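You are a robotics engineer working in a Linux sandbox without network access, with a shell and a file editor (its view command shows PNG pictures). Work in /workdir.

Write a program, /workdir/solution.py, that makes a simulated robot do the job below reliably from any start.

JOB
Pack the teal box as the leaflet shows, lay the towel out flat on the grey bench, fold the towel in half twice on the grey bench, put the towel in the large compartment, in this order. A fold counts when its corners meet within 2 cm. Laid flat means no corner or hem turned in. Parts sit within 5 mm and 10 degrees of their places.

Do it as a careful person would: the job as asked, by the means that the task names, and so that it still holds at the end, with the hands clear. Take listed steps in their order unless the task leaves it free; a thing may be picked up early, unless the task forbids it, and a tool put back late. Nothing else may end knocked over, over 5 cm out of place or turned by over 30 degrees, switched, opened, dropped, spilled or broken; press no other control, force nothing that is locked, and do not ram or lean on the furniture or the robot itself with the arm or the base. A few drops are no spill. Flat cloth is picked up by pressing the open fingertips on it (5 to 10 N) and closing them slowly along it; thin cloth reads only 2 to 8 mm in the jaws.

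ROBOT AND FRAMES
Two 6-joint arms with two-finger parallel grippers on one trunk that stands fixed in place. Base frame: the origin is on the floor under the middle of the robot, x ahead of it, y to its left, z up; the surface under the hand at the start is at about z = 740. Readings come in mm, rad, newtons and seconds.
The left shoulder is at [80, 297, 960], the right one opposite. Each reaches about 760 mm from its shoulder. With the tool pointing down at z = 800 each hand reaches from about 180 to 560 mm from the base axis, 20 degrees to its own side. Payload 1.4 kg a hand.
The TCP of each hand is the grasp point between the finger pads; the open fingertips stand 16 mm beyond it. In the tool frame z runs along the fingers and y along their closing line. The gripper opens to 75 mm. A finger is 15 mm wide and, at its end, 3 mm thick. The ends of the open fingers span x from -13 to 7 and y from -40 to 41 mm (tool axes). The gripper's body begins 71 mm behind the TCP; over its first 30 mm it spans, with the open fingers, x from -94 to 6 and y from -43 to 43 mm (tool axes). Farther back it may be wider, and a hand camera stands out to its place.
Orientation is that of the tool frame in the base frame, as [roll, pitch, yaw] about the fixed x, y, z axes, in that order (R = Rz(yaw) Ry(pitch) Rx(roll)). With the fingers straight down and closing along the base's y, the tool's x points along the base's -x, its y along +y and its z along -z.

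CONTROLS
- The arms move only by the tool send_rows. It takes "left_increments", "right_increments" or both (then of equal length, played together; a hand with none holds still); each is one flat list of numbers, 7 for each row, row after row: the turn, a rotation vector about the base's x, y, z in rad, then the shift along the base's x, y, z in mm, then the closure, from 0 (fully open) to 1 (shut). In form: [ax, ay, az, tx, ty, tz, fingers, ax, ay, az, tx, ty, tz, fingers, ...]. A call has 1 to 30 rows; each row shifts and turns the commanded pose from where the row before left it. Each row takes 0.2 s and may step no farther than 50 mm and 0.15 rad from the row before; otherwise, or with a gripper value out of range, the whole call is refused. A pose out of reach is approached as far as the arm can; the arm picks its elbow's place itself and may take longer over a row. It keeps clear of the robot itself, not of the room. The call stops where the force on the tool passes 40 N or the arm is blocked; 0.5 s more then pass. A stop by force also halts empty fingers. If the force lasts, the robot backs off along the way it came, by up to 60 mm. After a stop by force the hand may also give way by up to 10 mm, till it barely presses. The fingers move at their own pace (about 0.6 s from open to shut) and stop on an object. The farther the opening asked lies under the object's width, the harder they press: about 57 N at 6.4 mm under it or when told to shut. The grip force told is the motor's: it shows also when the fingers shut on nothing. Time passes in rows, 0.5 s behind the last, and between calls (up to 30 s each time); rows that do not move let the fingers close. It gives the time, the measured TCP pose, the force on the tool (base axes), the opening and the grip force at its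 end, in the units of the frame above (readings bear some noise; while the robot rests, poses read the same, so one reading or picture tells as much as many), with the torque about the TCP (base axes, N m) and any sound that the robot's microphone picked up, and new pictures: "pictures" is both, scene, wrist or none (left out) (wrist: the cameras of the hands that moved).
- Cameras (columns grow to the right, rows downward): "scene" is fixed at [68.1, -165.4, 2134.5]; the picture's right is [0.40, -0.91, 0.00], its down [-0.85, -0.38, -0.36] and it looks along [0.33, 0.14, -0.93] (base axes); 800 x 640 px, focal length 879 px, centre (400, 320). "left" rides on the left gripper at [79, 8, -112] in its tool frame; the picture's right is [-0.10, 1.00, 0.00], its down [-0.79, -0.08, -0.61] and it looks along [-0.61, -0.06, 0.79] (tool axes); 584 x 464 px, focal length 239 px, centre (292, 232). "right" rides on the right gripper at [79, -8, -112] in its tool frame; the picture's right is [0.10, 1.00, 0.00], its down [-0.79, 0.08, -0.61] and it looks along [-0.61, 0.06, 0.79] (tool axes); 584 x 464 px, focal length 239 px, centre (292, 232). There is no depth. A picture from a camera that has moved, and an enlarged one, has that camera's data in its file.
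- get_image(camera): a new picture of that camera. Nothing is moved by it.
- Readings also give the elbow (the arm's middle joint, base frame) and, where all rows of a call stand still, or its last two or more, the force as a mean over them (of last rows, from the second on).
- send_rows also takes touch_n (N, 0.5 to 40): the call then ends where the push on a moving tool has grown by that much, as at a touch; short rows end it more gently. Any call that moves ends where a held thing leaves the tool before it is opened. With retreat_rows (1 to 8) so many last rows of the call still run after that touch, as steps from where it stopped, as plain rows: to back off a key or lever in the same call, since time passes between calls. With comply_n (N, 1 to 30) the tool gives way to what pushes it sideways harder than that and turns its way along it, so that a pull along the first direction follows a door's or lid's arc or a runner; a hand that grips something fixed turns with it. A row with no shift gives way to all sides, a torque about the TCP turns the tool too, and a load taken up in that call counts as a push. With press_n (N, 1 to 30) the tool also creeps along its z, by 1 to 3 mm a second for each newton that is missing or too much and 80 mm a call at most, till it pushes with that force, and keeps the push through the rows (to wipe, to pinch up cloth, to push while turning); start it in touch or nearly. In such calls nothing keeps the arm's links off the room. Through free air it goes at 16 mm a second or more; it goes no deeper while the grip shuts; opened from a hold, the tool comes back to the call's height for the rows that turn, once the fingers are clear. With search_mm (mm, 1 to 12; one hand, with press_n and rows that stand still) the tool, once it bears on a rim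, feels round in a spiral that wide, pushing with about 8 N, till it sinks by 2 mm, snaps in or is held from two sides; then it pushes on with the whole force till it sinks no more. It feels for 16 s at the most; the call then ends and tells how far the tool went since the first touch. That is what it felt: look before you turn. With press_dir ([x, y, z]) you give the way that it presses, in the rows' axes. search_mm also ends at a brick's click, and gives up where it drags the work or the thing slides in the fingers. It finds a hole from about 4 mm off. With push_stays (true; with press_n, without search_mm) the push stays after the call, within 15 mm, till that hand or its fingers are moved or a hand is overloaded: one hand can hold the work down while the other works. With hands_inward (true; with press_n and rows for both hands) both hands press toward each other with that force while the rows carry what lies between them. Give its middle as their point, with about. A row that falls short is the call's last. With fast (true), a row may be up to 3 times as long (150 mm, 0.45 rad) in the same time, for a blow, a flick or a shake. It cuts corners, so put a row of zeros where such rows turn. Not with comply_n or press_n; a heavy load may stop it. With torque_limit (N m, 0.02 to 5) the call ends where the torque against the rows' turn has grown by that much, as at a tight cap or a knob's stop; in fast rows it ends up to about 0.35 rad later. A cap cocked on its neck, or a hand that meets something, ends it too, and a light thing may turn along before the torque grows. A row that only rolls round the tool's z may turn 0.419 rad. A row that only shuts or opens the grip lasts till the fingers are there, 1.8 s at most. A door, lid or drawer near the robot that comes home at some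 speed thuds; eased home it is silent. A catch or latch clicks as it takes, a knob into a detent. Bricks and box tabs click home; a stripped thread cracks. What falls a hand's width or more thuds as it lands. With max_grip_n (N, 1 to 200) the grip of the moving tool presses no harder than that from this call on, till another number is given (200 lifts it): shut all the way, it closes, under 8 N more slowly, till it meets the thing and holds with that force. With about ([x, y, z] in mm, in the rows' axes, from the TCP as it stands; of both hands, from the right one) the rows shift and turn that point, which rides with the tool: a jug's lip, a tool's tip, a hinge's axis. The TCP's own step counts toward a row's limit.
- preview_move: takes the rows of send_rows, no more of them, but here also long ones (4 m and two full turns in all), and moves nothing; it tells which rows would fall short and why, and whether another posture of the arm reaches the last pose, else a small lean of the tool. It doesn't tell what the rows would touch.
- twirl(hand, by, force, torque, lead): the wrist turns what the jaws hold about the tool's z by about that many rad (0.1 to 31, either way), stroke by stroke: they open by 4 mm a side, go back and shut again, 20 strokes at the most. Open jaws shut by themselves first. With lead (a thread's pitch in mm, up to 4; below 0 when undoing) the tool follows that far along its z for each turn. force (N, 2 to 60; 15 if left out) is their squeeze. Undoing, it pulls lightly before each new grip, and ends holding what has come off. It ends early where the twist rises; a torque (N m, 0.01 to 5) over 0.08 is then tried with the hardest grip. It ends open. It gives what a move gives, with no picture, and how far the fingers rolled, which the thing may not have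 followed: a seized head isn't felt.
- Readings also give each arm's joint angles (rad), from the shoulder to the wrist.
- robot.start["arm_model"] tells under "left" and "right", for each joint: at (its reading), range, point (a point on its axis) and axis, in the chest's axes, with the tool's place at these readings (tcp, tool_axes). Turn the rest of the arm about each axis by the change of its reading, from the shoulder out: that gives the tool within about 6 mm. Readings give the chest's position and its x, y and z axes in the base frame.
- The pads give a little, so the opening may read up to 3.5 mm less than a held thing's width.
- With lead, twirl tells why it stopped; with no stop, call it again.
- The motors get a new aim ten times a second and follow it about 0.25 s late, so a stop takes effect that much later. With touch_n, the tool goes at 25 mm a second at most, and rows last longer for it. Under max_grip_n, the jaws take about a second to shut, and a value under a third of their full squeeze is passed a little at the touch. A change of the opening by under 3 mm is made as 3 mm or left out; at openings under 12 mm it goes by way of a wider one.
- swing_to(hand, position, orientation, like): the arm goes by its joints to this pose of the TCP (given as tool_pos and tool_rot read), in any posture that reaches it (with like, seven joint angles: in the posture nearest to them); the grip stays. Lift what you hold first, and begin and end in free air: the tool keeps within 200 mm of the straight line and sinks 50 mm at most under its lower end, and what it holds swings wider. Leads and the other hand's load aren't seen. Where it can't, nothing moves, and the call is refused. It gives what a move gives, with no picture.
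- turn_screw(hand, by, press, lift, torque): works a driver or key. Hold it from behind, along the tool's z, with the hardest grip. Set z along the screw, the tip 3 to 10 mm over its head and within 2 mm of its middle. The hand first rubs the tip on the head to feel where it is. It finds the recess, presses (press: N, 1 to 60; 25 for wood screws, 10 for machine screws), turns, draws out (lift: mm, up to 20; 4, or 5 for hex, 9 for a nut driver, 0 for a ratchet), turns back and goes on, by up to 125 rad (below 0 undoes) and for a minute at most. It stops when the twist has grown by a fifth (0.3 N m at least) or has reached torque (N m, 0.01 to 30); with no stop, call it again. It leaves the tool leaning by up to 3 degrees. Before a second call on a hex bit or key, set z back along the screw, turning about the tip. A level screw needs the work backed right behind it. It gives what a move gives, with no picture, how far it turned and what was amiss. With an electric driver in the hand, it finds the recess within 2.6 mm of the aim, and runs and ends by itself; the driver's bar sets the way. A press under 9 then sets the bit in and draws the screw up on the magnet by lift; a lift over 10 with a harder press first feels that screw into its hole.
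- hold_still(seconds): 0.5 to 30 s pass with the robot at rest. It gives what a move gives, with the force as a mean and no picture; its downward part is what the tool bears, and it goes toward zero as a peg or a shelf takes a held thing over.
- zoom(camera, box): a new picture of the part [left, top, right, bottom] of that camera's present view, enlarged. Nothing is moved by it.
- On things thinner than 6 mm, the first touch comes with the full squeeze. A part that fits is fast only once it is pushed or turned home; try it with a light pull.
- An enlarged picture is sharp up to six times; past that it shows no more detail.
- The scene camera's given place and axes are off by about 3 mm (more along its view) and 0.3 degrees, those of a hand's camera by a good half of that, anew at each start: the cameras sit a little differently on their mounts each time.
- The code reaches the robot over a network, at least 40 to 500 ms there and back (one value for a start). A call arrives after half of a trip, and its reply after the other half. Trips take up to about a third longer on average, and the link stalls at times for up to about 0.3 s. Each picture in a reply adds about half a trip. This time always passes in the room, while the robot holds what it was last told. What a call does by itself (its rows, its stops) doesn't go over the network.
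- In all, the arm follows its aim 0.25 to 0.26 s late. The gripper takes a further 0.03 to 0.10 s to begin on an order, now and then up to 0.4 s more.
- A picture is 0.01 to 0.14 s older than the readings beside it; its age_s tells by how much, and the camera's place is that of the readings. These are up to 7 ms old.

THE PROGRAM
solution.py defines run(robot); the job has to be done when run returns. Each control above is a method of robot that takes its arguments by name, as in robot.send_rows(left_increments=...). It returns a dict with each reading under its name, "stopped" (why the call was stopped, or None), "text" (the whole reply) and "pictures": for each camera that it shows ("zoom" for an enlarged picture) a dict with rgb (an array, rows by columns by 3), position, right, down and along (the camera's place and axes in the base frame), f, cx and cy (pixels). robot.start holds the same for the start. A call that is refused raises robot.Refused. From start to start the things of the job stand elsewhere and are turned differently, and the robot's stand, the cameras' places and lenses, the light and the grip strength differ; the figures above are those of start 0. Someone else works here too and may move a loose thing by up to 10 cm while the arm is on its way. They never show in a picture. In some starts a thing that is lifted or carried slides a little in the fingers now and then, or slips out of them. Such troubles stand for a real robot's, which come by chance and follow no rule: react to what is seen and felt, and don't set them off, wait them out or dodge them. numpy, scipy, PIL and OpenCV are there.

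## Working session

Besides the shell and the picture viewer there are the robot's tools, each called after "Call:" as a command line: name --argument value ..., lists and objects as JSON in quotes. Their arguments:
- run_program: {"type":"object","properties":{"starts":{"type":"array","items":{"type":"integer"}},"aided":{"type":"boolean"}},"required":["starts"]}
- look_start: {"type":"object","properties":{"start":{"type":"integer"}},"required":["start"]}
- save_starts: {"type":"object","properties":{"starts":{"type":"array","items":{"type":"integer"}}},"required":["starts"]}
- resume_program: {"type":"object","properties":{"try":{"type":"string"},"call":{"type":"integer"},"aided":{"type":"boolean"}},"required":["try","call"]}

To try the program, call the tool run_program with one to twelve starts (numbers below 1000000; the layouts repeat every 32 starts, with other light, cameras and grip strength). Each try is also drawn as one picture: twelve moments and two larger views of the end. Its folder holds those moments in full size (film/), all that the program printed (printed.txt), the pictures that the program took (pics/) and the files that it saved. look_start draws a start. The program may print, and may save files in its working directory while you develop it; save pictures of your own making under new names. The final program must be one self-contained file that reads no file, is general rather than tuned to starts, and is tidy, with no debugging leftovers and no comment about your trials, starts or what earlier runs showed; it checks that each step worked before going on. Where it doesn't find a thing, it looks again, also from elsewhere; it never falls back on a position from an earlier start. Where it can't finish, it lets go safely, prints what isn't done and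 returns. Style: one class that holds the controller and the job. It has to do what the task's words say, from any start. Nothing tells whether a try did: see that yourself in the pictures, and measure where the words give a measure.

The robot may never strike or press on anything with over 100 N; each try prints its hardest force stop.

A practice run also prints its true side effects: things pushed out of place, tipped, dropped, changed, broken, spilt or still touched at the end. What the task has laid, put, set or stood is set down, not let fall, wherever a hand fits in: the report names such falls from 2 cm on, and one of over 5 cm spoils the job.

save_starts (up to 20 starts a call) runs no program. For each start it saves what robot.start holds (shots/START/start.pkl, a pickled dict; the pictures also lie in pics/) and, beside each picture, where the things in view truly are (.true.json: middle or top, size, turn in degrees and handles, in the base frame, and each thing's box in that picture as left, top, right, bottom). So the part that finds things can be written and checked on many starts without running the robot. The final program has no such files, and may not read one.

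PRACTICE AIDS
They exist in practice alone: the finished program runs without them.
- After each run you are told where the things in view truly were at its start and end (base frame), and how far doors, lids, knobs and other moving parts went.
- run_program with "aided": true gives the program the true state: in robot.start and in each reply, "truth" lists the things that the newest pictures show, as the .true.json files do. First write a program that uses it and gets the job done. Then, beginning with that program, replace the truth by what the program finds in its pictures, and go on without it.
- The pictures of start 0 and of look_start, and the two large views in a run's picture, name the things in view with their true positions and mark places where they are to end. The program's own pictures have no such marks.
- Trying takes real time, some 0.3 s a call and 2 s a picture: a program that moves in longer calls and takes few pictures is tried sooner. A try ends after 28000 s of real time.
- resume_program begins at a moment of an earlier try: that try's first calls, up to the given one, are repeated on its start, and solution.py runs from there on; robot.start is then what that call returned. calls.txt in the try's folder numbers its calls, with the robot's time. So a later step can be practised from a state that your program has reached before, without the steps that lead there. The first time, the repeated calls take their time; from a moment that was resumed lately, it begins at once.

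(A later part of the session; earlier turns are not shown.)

View /workdir/dev/t.jpg

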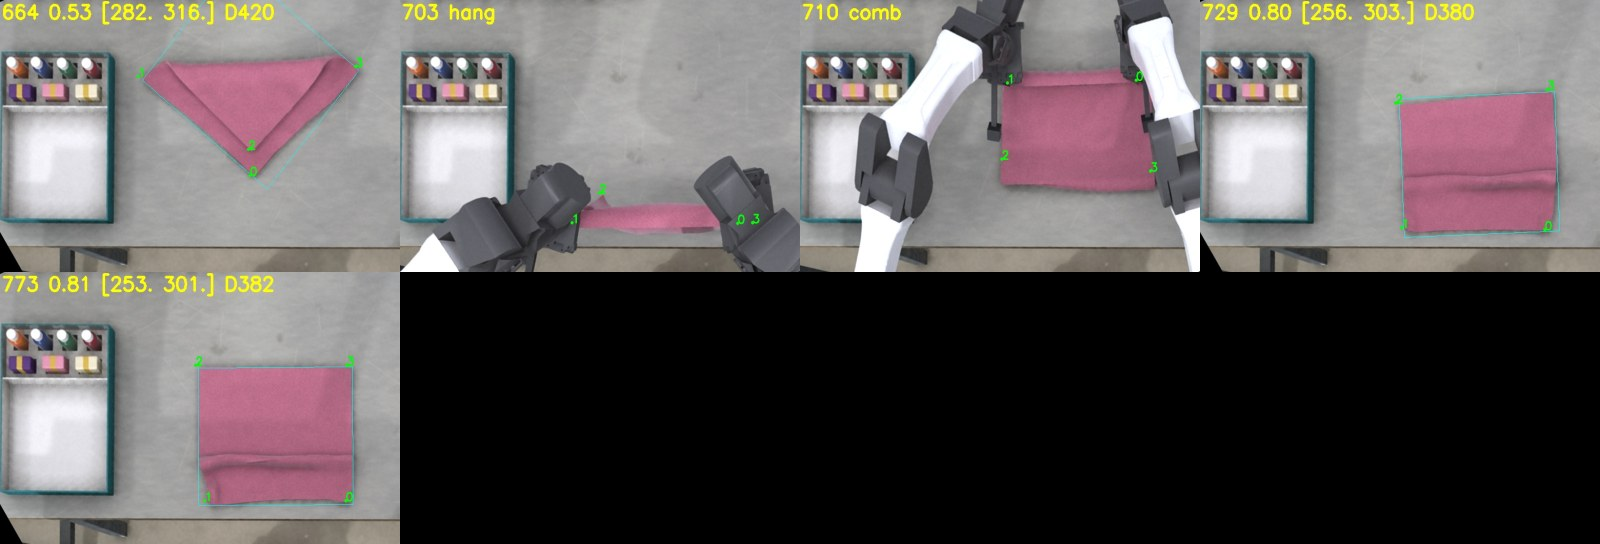

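```bash
cd /workdir; ls; wc -l src/*; cat src/h_towel.py
```

```text
build.sh
dev
lg.sh
mk.sh
pics
runs
shots
solution.py
src
start0
two.sh
    66 src/a_head.py
   304 src/b_geom.py
   315 src/c_vis.py
    76 src/d_cloth.py
   115 src/d_plan.py
   205 src/e_ctl.py
   268 src/f_see.py
   231 src/g_pack.py
   465 src/h_towel.py
     8 src/z_run.py
  2053 total

    # ------------------------------------------------------------ handling cloth

    def work_area(self):
        """The free bench beside the box: its near and far limit, the middle y of a lane across it
        and the y at which the towel is laid out and folded."""
        x, y = self.box.pose[:2, 3]
        return Record(near=max(x - 175, PLATE_FRONT + 58), far=x + 215,
                      lane=np.clip(0, y - 465, y - 360), fold=np.clip(-50, y - 510, y - 330))

    def see_towel(self):
        """The towel's shape. To a slanting scene camera raised cloth looks larger than it is, so
        a hand camera then looks from above as well."""
        self.park()
        area, above = self.work_area(), None
        middle = np.array([area.near + 150, area.lane, BENCH])
        if unit(self.scene.pose[:3, 3] - middle)[2] < 0.85:
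            arm = self.arms['right' if self.scene.pose[1, 3] > area.lane else 'left']
            self.travel({arm.hand: self.hand_pose(arm, middle + (-60, 0.3 * arm.base[1], 340), 0, 20,
                                                  upright=10)})
            above = self.hand_view(arm, arm.gains)
            self.csnap(arm)  #dbg
            self.park()
        corner, size = np.round(self.box.pose[:2, 3]) - (240, 760), np.array([520, 900])
        view = self.scene_view(rectangle(*(corner + size / 2), *(size - 80), BENCH))
        shape = (towel_shape(view, corner, tuple(size), above)
                 or self.look_around(lambda other: towel_shape(other, MAP_CORNER, (800, 1500))))
        self.sketch(view, shape)  #dbg
        if shape is None:
            raise Setback('the towel is not in sight')
        return shape

    def sketch(self, view=None, shape=None, tag=''):  #dbg
        import os, pickle; os.makedirs('ov', exist_ok=True)  #dbg
        corner, size = np.round(self.box.pose[:2, 3]) - (240, 660), (500, 780)  #dbg
        view = view or self.scene_view(rectangle(*(corner + np.divide(size, 2)), *size, BENCH))  #dbg
        im = np.uint8(np.clip(top_view(view, view.image, corner, size, 1.0, 743)[::-1, ::-1, ::-1] * 1.35, 0, 255)).copy()  #dbg
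        px = lambda p: (int(size[1] - 1 - p[1] + corner[1]), int(size[0] - 1 - p[0] + corner[0]))  #dbg
        T = next((t for t in self.truth or [] if t['name'] == 'towel'), None)  #dbg
        if shape: cv2.polylines(im, [np.int32([px(c) for c in shape.corners])], True, (255, 255, 0), 1); tag = f'{shape.share:.2f} {shape.size.round()} D{shape.span:.0f}'; self.note('SHAPE', tag, [round(s.miss) for s in sides_of(shape)], round(apex_of(shape)[1]))  #dbg
        for i, c in enumerate(T['own_corners'] if T else []):  #dbg
            u = px(cast(view, project(view, np.array(c)), 743)); cv2.circle(im, u, 3, (0, 255, 0), -1); cv2.putText(im, str(i), u, 0, .7, (0, 255, 0), 2)  #dbg
        if T: self.note('TOWEL', np.int32(T['own_corners']).tolist(), T['lies_open'], T['top_z'])  #dbg
        cv2.putText(im, f"{self.reply['t']:.0f} {tag}", (3, 34), 0, 1.2, (0, 255, 255), 3); cv2.imwrite(f"ov/{self.reply['t']:06.1f}t.jpg", im)  #dbg
        if shape: pickle.dump({k: v for k, v in vars(self).items() if k not in ('robot', 'reply', 'scene')}, open(f"st_{self.reply['t']:.0f}.pkl", 'wb'))  #dbg

    def hand_pose(self, arm, tip, yaw=None, freedom=0, lean=0.0, upright=45):
        """A pose in reach and clear of the box, with the fingertips at tip.

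        Its heading is within freedom degrees of yaw, and the fingers lean to the left by lean.
        """
        tip = np.array(tip, float)
        yaw = heading(tip - arm.base) if yaw is None else yaw
        most = np.interp(tip[2], (BENCH + 10, BENCH + 90), (55, 100))
        turns, tilts = np.array(list(itertools.product(range(-freedom, freedom + 1, 10),
                                                       np.arange(-20, most, 5)))).T
        tools = np.array([level_pose(*tip, yaw + turn * DEG) @ pose(turn=rotation((lean, 0, 0)))
                          @ tool_pose((0, 0, 0), 0, tilt * DEG) @ pose(-TIP)
                          for turn, tilt in zip(turns, tilts)])
        q = joints_for(arm, tools)
        room = slack(arm, q) / DEG
        points = hand_points(50) @ tools[:, :3, :3].transpose(0, 2, 1) + tools[:, None, :3, 3]
        heights = heights_at(self.obstacles, points)
        heights[points[..., 0] < PLATE_FRONT + 15] = PLATE_TOP + 10
        touching = ((heights > BENCH + 10) & (points[..., 2] < heights + 8)).any(1)
        cost = ((turns / 30) ** 2 + (tilts / upright) ** 2 + 2 * (q[:, 4] - np.pi / 2) ** 2
                + (q[:, 5] / 2) ** 2 + np.maximum(12 - room, 0) ** 2 / 12 + 15 * touching
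                + 100 * (room < 2))
        if cost.min() > 100:
            raise Setback(f'the {arm.hand} hand does not reach the towel there')
        return tools[cost.argmin()]

    def tip(self, arm):
        return transform(self.tool(arm), TIP)

    def carry(self, ways, step=20.0):
        """Take the hands that hold cloth through their lists of poses, in step with each other."""
        paths = {hand: [] for hand in ways}
        tools = [[self.tool(self.arms[hand]), *way] for hand, way in ways.items()]
        for legs in zip(*(zip(way, way[1:]) for way in tools)):
            count = max(len(line(start @ pose(TIP), end @ pose(TIP), step)) for start, end in legs)
            for hand, leg in zip(ways, legs):
                paths[hand] += tip_line(self.arms[hand], *leg, count)
        self.move(paths)
        self.note('carried', *[np.r_[self.tip(self.arms[h]), self.tip(self.arms[h]) - transform(w[-1], TIP), self.arms[h].width].round(1) for h, w in ways.items()])  #dbg
        if any(self.arms[hand].width < THINNEST for hand in ways):
            raise Setback('the towel slipped out of the fingers')

    def corner_seen(self, arm, guess, outward, thickness=LAYER):
        """Where the hand camera sees the corner near guess that sticks out in these directions.

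        One direction gives the very tip; two give the point where the two edges meet.
        """
        outward, corner = np.array(outward), np.round(guess) - 60
        view = self.hand_view(arm, arm.gains)
        points = np.argwhere(towel_mask(view, corner, (121, 121), thickness)) + corner
        points = points[np.linalg.norm(points - guess, axis=1) < 60]
        found = points[(points @ outward.sum(0)).argsort()[-4:]].mean(0) if len(points) > 80 else None
        im = cv2.resize(np.uint8(np.clip(view.image[:, :, ::-1] * 1.3, 0, 255)), None, fx=1, fy=1)  #dbg
        for p, c in ((guess, (255, 255, 0)), (guess if found is None else found, (0, 255, 255))): cv2.circle(im, tuple(np.int32(project(view, np.r_[p, 743]).clip(-999, 999))), 4, c, 2)  #dbg
        cv2.imwrite(f"ov/{self.reply['t']:06.1f}{arm.hand[0]}h.jpg", im[::-1, ::-1])  #dbg
        if found is None or len(outward) == 2 and np.linalg.norm(found - guess) > 50:
            raise Setback('the towel is not where it was')
        if len(outward) == 2:
            near = points[np.linalg.norm(points - found, axis=1) < 25]
            found = np.percentile(near @ outward.T, 99, axis=0) @ outward
        self.note('corner', arm.hand, found, found - guess)  #dbg
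        return found

    def press(self, hands, openings):
        """Press the fingertips down while the fingers go through these openings."""
        rows = [value for opening in openings for value in (0, 0, 0, 0, 0, 0, 1 - opening / OPEN)]
        self.read(self.robot.send_rows(**{hand + '_increments': rows for hand in hands},
                                       press_n=PINCH_FORCE, press_dir=[0, 0, -1], max_grip_n=200))
        self.note('press', *[np.r_[self.tip(self.arms[h]), self.arms[h].width, self.reply[h + '_ft_force'][2]].round(1) for h in hands], self.reply['stopped'])  #dbg

    def pinch(self, tools, thickness=LAYER):
        """Press the open fingers on the cloth and shut them; returns where they first touched."""
        arms = [self.arms[hand] for hand in tools]
        for arm in arms:
            above = shifted(tools[arm.hand], UP * (thickness + 6))
            self.approach(arm, above, 3.0, TIP, tries=2)
            if np.linalg.norm(gap(above, self.tool(arm))[3:5]) > 10:
                raise Setback(f'the {arm.hand} hand does not get to the towel')
        for _ in range(3):
            self.press(tools, [arms[0].opening] * 8)
            if min(self.reply[hand + '_ft_force'][2] for hand in tools) > 0.7 * PINCH_FORCE:
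                break
        touches = [self.tip(arm)[:2] for arm in arms]
        self.press(tools, [*np.linspace(arms[0].opening, 0, 8)[1:], 0])
        if self.reply['stopped']:
            self.press(tools, [0, 0])
        for arm in arms:
            arm.opening = 0.0
            self.anchor(arm)
        if min(arm.width for arm in arms) < THINNEST:
            self.misses += 1
            raise Setback('the fingers did not catch the towel')
        return touches

    def take_corners(self, grips, opening, thickness=LAYER):
        """Pinch the towel at corners. A grip has the corner, its outward directions, the shift
        from it to the fingertips, the heading and how far that may be missed."""
        tools = {}
        for hand, (corner, _, shift, yaw, freedom) in grips.items():
            arm = self.arms[hand]
            arm.opening = opening
            tools[hand] = self.hand_pose(arm, (*(corner + shift), BENCH + 3), yaw, freedom)
        self.travel({hand: shifted(tool, UP * 55) for hand, tool in tools.items()})
        for hand, (corner, outward, *_) in grips.items():
            seen = self.corner_seen(self.arms[hand], corner, outward, thickness)
            tools[hand] = shifted(tools[hand], np.r_[seen - corner, 0])
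        self.pinch(tools, thickness)

    def take_tips(self, tips):
        """Scoop up all layers at these tips, given by hand; after a miss, farther in."""
        depth, grips = (26, 38)[self.misses % 2], {}
        for hand, tip in tips.items():
            yaw = lined_up(tip.inward, heading(tip.point - self.arms[hand].base[:2]))
            grips[hand] = (tip.point, [-tip.inward], depth * tip.inward, yaw, 90)
        self.take_corners(grips, 64.0)

    def take_hem(self, side, freedom=0):
        """Pinch both ends of a hem, closing along it; returns the span that draws it taut."""
        along = unit(side.ends[0] - side.ends[1])
        self.take_corners({hand: (end, [-side.inward, sign * along], 4 * side.inward - 15 * sign * along,
                                  lined_up(side.inward, 0), freedom)
                           for (hand, sign), end in zip(SIDES.items(), side.ends)}, 46.0)
        return np.linalg.norm(np.subtract(*map(self.tip, self.arms.values()))) + 24

    def take_middle(self, arm, shape):
        """Pinch the towel anywhere, for want of a tip that can be got at."""
        spot = shape.points[np.linalg.norm(shape.points - shape.centre, axis=1).argmin()]
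        tool, arm.opening = self.hand_pose(arm, (*spot, BENCH + 3), None, 90), 70.0
        self.travel({arm.hand: shifted(tool, UP * 75)})
        self.pinch({arm.hand: tool}, 40)

    def hem_way(self, span, y, places, turns=(0, 0), freedom=0):
        """Poses for both hands that hold a hem across the bench at these places (x, z)."""
        return {hand: [self.hand_pose(self.arms[hand], (x, y + sign * span / 2, z), turn,
                                      max(freedom, 10 * (z > BENCH + 200))) for x, z in places]
                for (hand, sign), turn in zip(SIDES.items(), turns)}

    def lift_hem(self, span, y, x, turns=(0, 0), freedom=0):
        """Lift what both hands hold until it hangs free, above the place (x, y)."""
        start = np.mean([self.tip(arm)[0] for arm in self.arms.values()])
        way = self.hem_way(span, y, [((start + x) / 2, BENCH + 220), (x, BENCH + 320)], turns, freedom)
        self.carry({hand: [shifted(self.tool(self.arms[hand]), UP * 45), *way[hand]] for hand in way}, 25)

    def hem_turns(self):
        """The hands' headings once the line between them is turned to run across the bench."""
        turn = heading(np.subtract(*map(self.tip, self.arms.values()))) - np.pi / 2
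        return [wrap(heading(-self.tool(arm)[:, 0]) - turn) for arm in self.arms.values()]

    def release(self, hands, opening=36.0):
        self.set_fingers({hand: opening for hand in hands}, 2)
        tools = {hand: self.tool(self.arms[hand]) for hand in hands}
        self.move({hand: line(tool, shifted(tool, lift_of(tool)), 12) for hand, tool in tools.items()})

    def drop_towel(self):
        """Free the hands; what they still hold is first lowered to the bench."""
        area = self.work_area()
        holding = [arm for arm in self.arms.values() if arm.opening == 0 and arm.width > THINNEST
                   and self.tip(arm)[2] > BENCH + 45]
        with contextlib.suppress(Setback):
            ways = {}
            for arm in holding:
                x, y, z = self.tip(arm)
                x, y = np.clip((x, y), (area.near + 80, area.lane - 190), (area.far - 130, area.lane + 190))
                if len(holding) == 1 and z > BENCH + 160:
                    y = area.lane
                ways[arm.hand] = [self.hand_pose(arm, (x, y, height), None, 90)
                                  for height in (z, BENCH + 30)]
            if ways:
                self.carry(ways)
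        with contextlib.suppress(Setback):
            self.release([hand for hand, arm in self.arms.items() if arm.opening == 0] or HANDS, 50.0)

    # ------------------------------------------------------------ laying out and folding

    def draw_out(self, shape):
        """Hang the towel from one tip and draw it across the bench: its far end is a corner."""
        area = self.work_area()
        away = shape.centre if self.last_grip is None else self.last_grip
        tip = tip_at(shape, shape.outline[np.linalg.norm(shape.outline - away, axis=1).argmax()])
        self.tries['tip'] += 1
        awkward = self.tries['tip'] > 3 or self.in_box(tip.point) or self.in_box(shape.centre)
        hand = 'left' if (shape.centre if awkward else tip.point)[1] > area.lane / 2 else 'right'
        arm, sign, x = self.arms[hand], SIDES[hand], area.near + 120
        self.folds = self.last_grip = None
        if awkward:
            self.tries['tip'] = 0
            self.take_middle(arm, shape)
        else:
            self.take_tips({hand: tip})
        self.tries.clear()
        reach = np.sqrt(HIGH_REACH ** 2 - (x - arm.base[0]) ** 2)
        start = area.lane - sign * min(235, reach - abs(arm.base[1] - area.lane))
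        end, here = area.lane + sign * 215, self.tip(arm)
        places = [(*here[:2], BENCH + 110), (*(here[:2] + shape.centre) / 2, BENCH + 300)]
        places += [(x, start + share * (end - start), BENCH + z) for share, z in (
            (0.02, 440), (0.02, 412), (0.27, 365), (0.6, 220), (0.88, 60), (1, 10))]
        way = [self.hand_pose(arm, place, None, 20) for place in places]
        self.carry({hand: way[:3]}, 28)
        self.carry({hand: way[3:]}, 25)
        self.last_grip = self.tip(arm)[:2]
        self.release([hand], 50.0)

    def take_pair(self, shape, points):
        points = sorted(points, key=lambda point: -point[1])
        self.take_tips({hand: tip_at(shape, point) for hand, point in zip(HANDS, points)})

    def lay_triangle(self, shape):
        """Stretch the towel between two opposite corners and lay it down folded along that line."""
        area = self.work_area()
        self.take_pair(shape, shape.ends)
        turns, x, span = self.hem_turns(), area.near + 50, 378
        self.lift_hem(span, area.lane, x + 20, turns, 60)
        self.carry(self.hem_way(span, area.lane, [(x, BENCH + 230), (x + 135, BENCH + 90),
                                                  (x + 235, BENCH + 12)], turns, 60))
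        self.release(HANDS)

    def lay_open(self, span, inward, freedom, comb=False):
        """Lift the towel by the hem that is held and lay it down, drawing it over the bench.

        To comb it, it is first drawn the other way, face down, so that a flap on top falls open.
        """
        area, turns = self.work_area(), self.hem_turns()
        ways = [(min(area.near + 335, area.far - 20), area.near + 12),
                (max(area.near - 25, PLATE_FRONT + 60), min(area.near + 312, area.far - 25))]
        if left_of(inward) @ np.subtract(*map(self.tip, self.arms.values()))[:2] < 0:
            ways.reverse()
        laying, combing = ([(start + share * (end - start), BENCH + z) for share, z in LAYING]
                           for start, end in ways)
        places = combing[:6] + [(combing[6][0], BENCH + 150)] + laying if comb else laying
        self.lift_hem(span, area.fold, places[0][0], turns, freedom)
        if comb: self.sketch(tag='hang'); self.carry(self.hem_way(span, area.fold, places[1:6], turns, freedom), 18); self.sketch(tag='comb'); places = places[5:]  #dbg
        self.carry(self.hem_way(span, area.fold, places[1:], turns, freedom), 18)
        self.release(HANDS)

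    def open_triangle(self, shape, apex):
        """Take a side of the triangle by its very edge, so as to catch one layer at the apex."""
        sides = [side_between(shape, end, apex) for end in shape.ends]
        sides.sort(key=lambda side: abs(side.length - TOWEL) - 100 * abs(side.inward[0]))
        side = sides[self.tries['triangle'] % 2 if abs(sides[1].inward[0]) > 0.55 else 0]
        self.tries['triangle'] += 1
        span = self.take_hem(side, 20)
        if self.arms[HANDS[np.linalg.norm(side.ends - apex, axis=1).argmin()]].width > TWO_LAYERS:
            raise Setback('the fingers caught two layers')
        self.lay_open(span, side.inward, 20, comb=True)

    def spread_out(self, shape):
        """Take the towel one step nearer to lying flat."""
        apex, height = apex_of(shape)
        tries, mostly_open = self.tries, shape.share > 0.68
        stretched = shape.span > 375 and not mostly_open
        if mostly_open and tries['open'] < 5:
            wanted = (1, -1)[tries['open'] % 3 == 1]
            side = min((side for side in sides_of(shape) if abs(side.inward[0]) > 0.6),
                       key=lambda side: side.miss - 14 * wanted * side.inward[0])
            tries['open'] += 1
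            self.note('ACT', 'open%d%s' % (np.sign(side.inward[0]), 'p' * int(side.miss >= 22)))  #dbg
            if side.miss < 22:
                self.lay_open(self.take_hem(side, 20), side.inward, 20, comb=shape.share < 0.8)
            else:
                self.take_pair(shape, side.ends)
                self.lay_open(264, side.inward, 180, comb=shape.share < 0.8)
        elif stretched and height > 160 and tries['triangle'] < 4:
            self.note('ACT', 'tri')  #dbg
            self.open_triangle(shape, apex)
        elif (stretched and np.ptp(shape.ends[:, 1]) > 200 and tries['diagonal'] < 2
              and tries['triangle'] < 2):
            tries['diagonal'] += 1
            self.note('ACT', 'diag')  #dbg
            self.lay_triangle(shape)
        else:
            self.note('ACT', 'draw')  #dbg
            self.draw_out(shape)

    def fold_once(self, shape):
        """Lay the far half down away from the robot, and bring the held hem back over it."""
        area = self.work_area()
        span = self.take_hem(max(sides_of(shape), key=lambda side: side.inward[0]))
        x, y = max(area.near - 60, PLATE_FRONT + 55), area.fold
        self.lift_hem(span, y, x)
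        places = [(x + ahead, BENCH + z) for ahead, z in (
            (10, 305), (60, 272), (125, 232), (215, 175), (300, 90), (235, 95), (180, 74))]
        self.carry(self.hem_way(span, y, places), 15)
        corners = [self.corner_seen(self.arms[hand], np.array([x + 110, y + sign * TOWEL / 2]),
                                    [(-1, 0), (0, sign)]) for hand, sign in SIDES.items()]
        middle, along = np.mean(corners, 0) - (0, 2), unit(corners[0] - corners[1])
        inward = -left_of(along)
        if abs(np.linalg.norm(corners[0] - corners[1]) - TOWEL) > 25:
            raise Setback('the lower half of the towel does not lie flat')
        self.carry({hand: [self.hand_pose(self.arms[hand], (*(
            middle + sign * along * (span / 2 - 5) + ahead * inward), BENCH + z), heading(inward))
            for ahead, z in ((45, 52), (8, 38), (4, 20))] for hand, sign in SIDES.items()}, 6)
        self.release(HANDS, 30.0)

    def take_edge(self, arm, side, layers, opening):
        """Pinch all layers in the middle of a side, with the outer finger on the bench.

        Returns where the inner finger came down: along the side from its near end, and inward.
        """
        near, far = sorted(side.ends, key=lambda end: end[0])
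        along, thickness = unit(far - near), layers * LAYER
        arm.opening = opening
        self.travel({arm.hand: self.hand_pose(arm, (*(near + 40 * along), BENCH + 75), heading(along), 40)})
        corner = self.corner_seen(arm, near, [-along, -side.inward], thickness)
        spot = corner + (side.length / 2 - 3) * along + (opening / 2 - 12) * side.inward
        lean = np.sign(left_of(along) @ side.inward) * (4 + 1.5 * layers) * DEG
        tool = self.hand_pose(arm, (*spot, BENCH + 3), heading(along), 0, lean, 25)
        self.glide(arm, shifted(tool, UP * 50))
        touch = self.pinch({arm.hand: tool}, thickness + 4)[0] - corner
        return touch @ along, touch @ side.inward + opening / 2

    def fold_twice(self, shape):
        """Turn the left end of the folded towel over onto its right end."""
        arm = self.arms['right']
        ends = sorted(sides_of(shape), key=lambda side: side.length)[:2]
        left, right = sorted(ends, key=lambda side: side.inward[1])
        inward, along = left.inward, left_of(left.inward)
        aside, depth = self.take_edge(arm, left, 2, 48.0)
        self.note('material', aside, depth)  #dbg
        start, corner = self.tip(arm)[:2], min(right.ends, key=lambda end: end[0])
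        offset = (aside + 6) * along - (depth - 3) * inward

        def arc(places):
            return {arm.hand: [self.hand_pose(arm, (*(start + share * (corner + offset - start)), BENCH + z),
                                              heading(along), 0, lean * DEG, 12) for share, z, lean in places]}

        self.carry(arc([(0.07, 32, 0), (0.3, 75, 7), (0.5, 90, 15), (0.78, 75, 22)]), 12)
        corner = self.corner_seen(arm, corner, [-along, inward], 2 * LAYER)
        self.carry(arc([(0.92, 55, 25), (1, 38, 25)]), 8)
        self.release([arm.hand], 40.0)
        outer = self.corner_seen(arm, corner, [-along, inward], 2 * LAYER) - corner
        self.note('OUTER', outer @ along, outer @ inward)  #dbg

    def stow(self, shape):
        """Draw the folded towel by its spine over the box's wall into the large compartment.

        All layers trail taut behind the fingers, so they stay in line.
        """
        arm = self.arms['left']
        side = min(sides_of(shape), key=lambda side: side.inward[1])
        aside, depth = self.take_edge(arm, side, 4, 50.0)
        self.note('material', aside, depth)  #dbg
        here = self.tip(arm)
        way = [self.hand_pose(arm, here + (*(ahead * side.inward), z), heading(left_of(side.inward)))
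               for ahead, z in ((0, 35), (-20, 75))]
        end = self.box.pose @ pose((LARGE_X + aside + 5 - side.length / 2, 0, FLOOR))
        way += [self.hand_pose(arm, transform(end, (0, y, z)), heading(end[:, 0]), 0, 0, 15)
                for y, z in ((-190, 95), (-90, 105), (-30, 95), (15, 65), (38, 42), (52, 26))]
        self.carry({arm.hand: way[:4]}, 10); self.sketch(tag='wall'); self.csnap(arm); way = way[4:]  #dbg
        self.carry({arm.hand: way}, 10)
        self.csnap(arm)  #dbg
        self.release([arm.hand], 44.0)

    def csnap(self, arm):  #dbg
        cv2.imwrite(f"ov/{self.reply['t']:06.1f}{arm.hand[0]}z.jpg", cv2.convertScaleAbs(self.robot.get_image(camera=arm.hand)['pictures'][arm.hand]['rgb'][::-1, ::-1, ::-1], alpha=1.3))  #dbg

    def in_box(self, point):
        local = transform(np.linalg.inv(self.box.pose), (*point, BENCH))
        return (np.abs(local[:2]) < np.array(BOX_SIZE[:2]) / 2).all()

    def is_stowed(self, shape):
        """Whether the towel lies folded within the walls of the large compartment."""
        local = transform(np.linalg.inv(self.box.pose), np.c_[shape.corners, np.zeros(4)])
        self.note('STOWED?', local[:, :2].T - [[LARGE_X], [0]])  #dbg
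        return (np.abs(local[:, :2] - (LARGE_X, 0)).max() < BOX_SIZE[1] / 2
                and 120 < shape.size[0] and shape.size[1] < FOLDED_SIZES[2][1][1])

    def towel_step(self, shape):
        """Take the step that is due by the looks of the towel; returns whether none is left."""
        if self.in_box(shape.centre):
            if self.folds == 2 and self.is_stowed(shape):
                return True
            self.draw_out(shape)
            return False
        if is_folded(shape, 0):
            self.folds = 0
        elif self.folds in (0, 1) and is_folded(shape, self.folds + 1):
            self.folds += 1
        elif self.folds is not None and not is_folded(shape, self.folds):
            self.folds = None
        self.tries[self.folds] += 1
        self.note('STEP', self.folds, dict(self.tries))  #dbg
        if self.folds is None:
            self.spread_out(shape)
        elif self.tries[self.folds] > 3:
            self.draw_out(shape)
        else:
            (self.fold_once, self.fold_twice, self.stow)[self.folds](shape)
        return False

    def do_towel(self, steps=45):
        self.obstacles = grown(height_map(self.known(), np.zeros(MAP_SHAPE), slope=60), 8)
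        for _ in range(steps):
            try:
                if self.towel_step(self.see_towel()):
                    return
            except Setback as setback:
                print(setback)
                self.note('SETBACK', setback)  #dbg
                self.drop_towel()
        raise Setback('the towel does not lie folded in the box')

    # ------------------------------------------------------------ the whole job

    def work(self):
        steps = [('packing the box', self.pack), ('folding and stowing the towel', self.do_towel),
                 ('the last check of the box', self.pack)]
        try:
            for arm in self.arms.values():
                self.anchor(arm)
            while steps:
                steps[0][1]()
                steps.pop(0)
            print('Done: the box is packed and the folded towel lies in it.')
        except (Setback, self.robot.Refused) as reason:
            print(f"Not done: {', '.join(name for name, _ in steps)} ({reason}).")
            with contextlib.suppress(Setback, self.robot.Refused):
                for arm in self.arms.values():
                    self.put_back(arm)
                self.park()
```

```bash
cd /workdir; cat runs/042_start0/log.txt | tail -80; cat runs/042_start0/calls.txt | tail -70; cat dev/xr.py; cat dev/xr.txt
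```

```text
664 SHAPE 0.53 [282. 316.] D420 [35, 35, 187, 187] 188
664 TOWEL [[372, 3, 743], [553, 221, 744], [418, 6, 748], [571, -202, 744]] 0.56 772.0
664 STEP None {'diagonal': 1, None: 1}
664 ACT tri
671 corner left [551.6 213.2] [2.6 1.2]
671 corner right [366.3  -6.7] [-3.7 -2.7]
674 approach [ 0.   2.8 -3.9]
676 approach [-1.  -2.  -2.3]
679 approach [ 0.  -1.2 -2.2]
681 press [546.8 201.4 743.2  46.2   4.5] [380.    4.3 742.2  45.8   6.1] None
684 press [546.5 201.6 742.5  46.2   8.3] [380.2   4.2 741.7  45.8   7.8] None
696 press [546.1 197.3 742.6   8.    7.9] [389.3  13.9 741.5   6.3   8. ] None
703 carried [ 234.8   71.5 1065.8   -0.5  -10.5    5.8    3.5] [ 234.4 -172.1 1066.8   -0.9    9.9    6.8    5.2]
703 TOWEL [[234, -167, 1065], [235, 82, 1062], [323, 86, 827], [273, -195, 818]] 0.17 1084.0
710 carried [529.6  72.3 782.6  -2.2  -9.7   0.6   3.1] [ 530.3 -173.3  782.4   -1.5    8.7    0.4    5.2]
710 TOWEL [[533, -165, 783], [529, 80, 781], [402, 97, 743], [380, -193, 743]] 0.7 799.0
721 carried [273.3  72.2 751.1   1.   -9.8   0.1   3.1] [ 271.9 -175.6  749.3   -0.3    6.4   -1.7    5.2]
729 SHAPE 0.80 [256. 303.] D380 [14, 21, 21, 12] 189
729 TOWEL [[272, -182, 743], [275, 97, 743], [503, 109, 747], [530, -187, 743]] 0.82 772.0
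729 STEP None {'diagonal': 1, None: 2, 'triangle': 1}
729 ACT open1
736 corner left [266.1  91.9] [ 8.9 -0.2]
736 corner right [ 268.2 -194. ] [-1.7 16.9]
739 approach [ 2.7 -0.1 -0.1]
742 approach [1.9 1.  0.1]
744 press [269.8  75.7 744.   46.2   7.8] [ 270.2 -179.5  742.3   45.8    9.3] None
751 press [272.2  66.2 743.3   8.8   7.5] [ 267.8 -166.6  743.1    6.6    7.7] None
758 carried [ 590.7   68.6 1057.4   -4.6   -9.2   -2.6    5.2] [ 590.5 -169.1 1058.    -4.8    8.7   -2.     5.6]
764 carried [274.1  69.7 751.2   1.8  -8.1   0.2   4.9] [ 271.9 -171.8  750.5   -0.4    6.    -0.5    5.6]
773 SHAPE 0.81 [253. 301.] D382 [19, 19, 8, 3] 189
773 TOWEL [[274, -184, 743], [273, 91, 746], [521, 109, 748], [523, -186, 743]] 0.82 772.0
309 576.9 s zoom
310 584.1 s send_rows
311 585.0 s send_rows
312 585.2 s get_image
313 587.6 s send_rows
314 589.9 s send_rows
315 593.4 s send_rows
316 594.3 s swing_to
317 601.0 s send_rows
318 601.9 s send_rows
319 608.0 s send_rows
320 609.7 s send_rows
321 611.8 s send_rows
322 616.5 s send_rows
323 616.7 s zoom
324 624.0 s send_rows
325 624.9 s send_rows
326 625.1 s get_image
327 625.3 s get_image
328 627.9 s send_rows
329 630.2 s send_rows
330 632.5 s send_rows
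331 640.8 s send_rows
332 641.7 s swing_to
333 642.6 s swing_to
334 647.2 s send_rows
335 653.3 s send_rows
336 654.8 s send_rows
337 656.9 s send_rows
338 663.6 s send_rows
339 663.8 s zoom
340 664.1 s get_image
341 664.5 s zoom
342 671.1 s send_rows
343 671.3 s get_image
344 671.5 s get_image
345 674.2 s send_rows
346 675.1 s send_rows
347 676.4 s send_rows
348 678.9 s send_rows
349 681.2 s send_rows
350 683.5 s send_rows
351 696.4 s send_rows
352 697.3 s swing_to
353 698.3 s swing_to
354 703.4 s send_rows
355 703.6 s zoom
356 709.9 s send_rows
357 710.1 s zoom
358 717.1 s send_rows
359 720.8 s send_rows
360 722.3 s send_rows
361 724.4 s send_rows
362 729.3 s send_rows
363 729.5 s zoom
364 735.9 s send_rows
365 736.1 s get_image
366 736.4 s get_image
367 739.0 s send_rows
368 741.5 s send_rows
369 743.8 s send_rows
370 750.9 s send_rows
371 751.8 s swing_to
372 752.8 s swing_to
373 757.9 s send_rows
374 764.3 s send_rows
375 765.8 s send_rows
376 767.9 s send_rows
377 772.8 s send_rows
378 773.0 s zoom
"""resume harness: reads /workdir/dev/xr.txt: state path, steps, folds"""
from main import *
import pickle, os, traceback, glob
np.set_printoptions(precision=1, suppress=True, linewidth=200)
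def run(robot):
    cfg={}; exec(open('/workdir/dev/xr.txt').read(),cfg)
    s=GiftPacker.__new__(GiftPacker)
    vars(s).update(scene_lift=0.0,folds=None,last_grip=None,tries=collections.Counter(),misses=0)
    vars(s).update(pickle.load(open(glob.glob('/workdir/runs/'+cfg['state'])[0],'rb'))); s.robot=robot; s.read(robot.start); s.scene_view(); os.makedirs('ov',exist_ok=True)
    for a in s.arms.values():
        if not getattr(a,'gains',None) is not None: a.gains=s.hand_view(a).gains
    try:
        if 'pre' in cfg: cfg['pre'](s)
        s.do_towel(cfg['steps'])
    except Setback: s.see_towel()
    except Exception as e: print(repr(e),traceback.extract_tb(e.__traceback__)[-1]); s.note(traceback.format_exc())
state='035_start0/st_664.pkl'; steps=2
```

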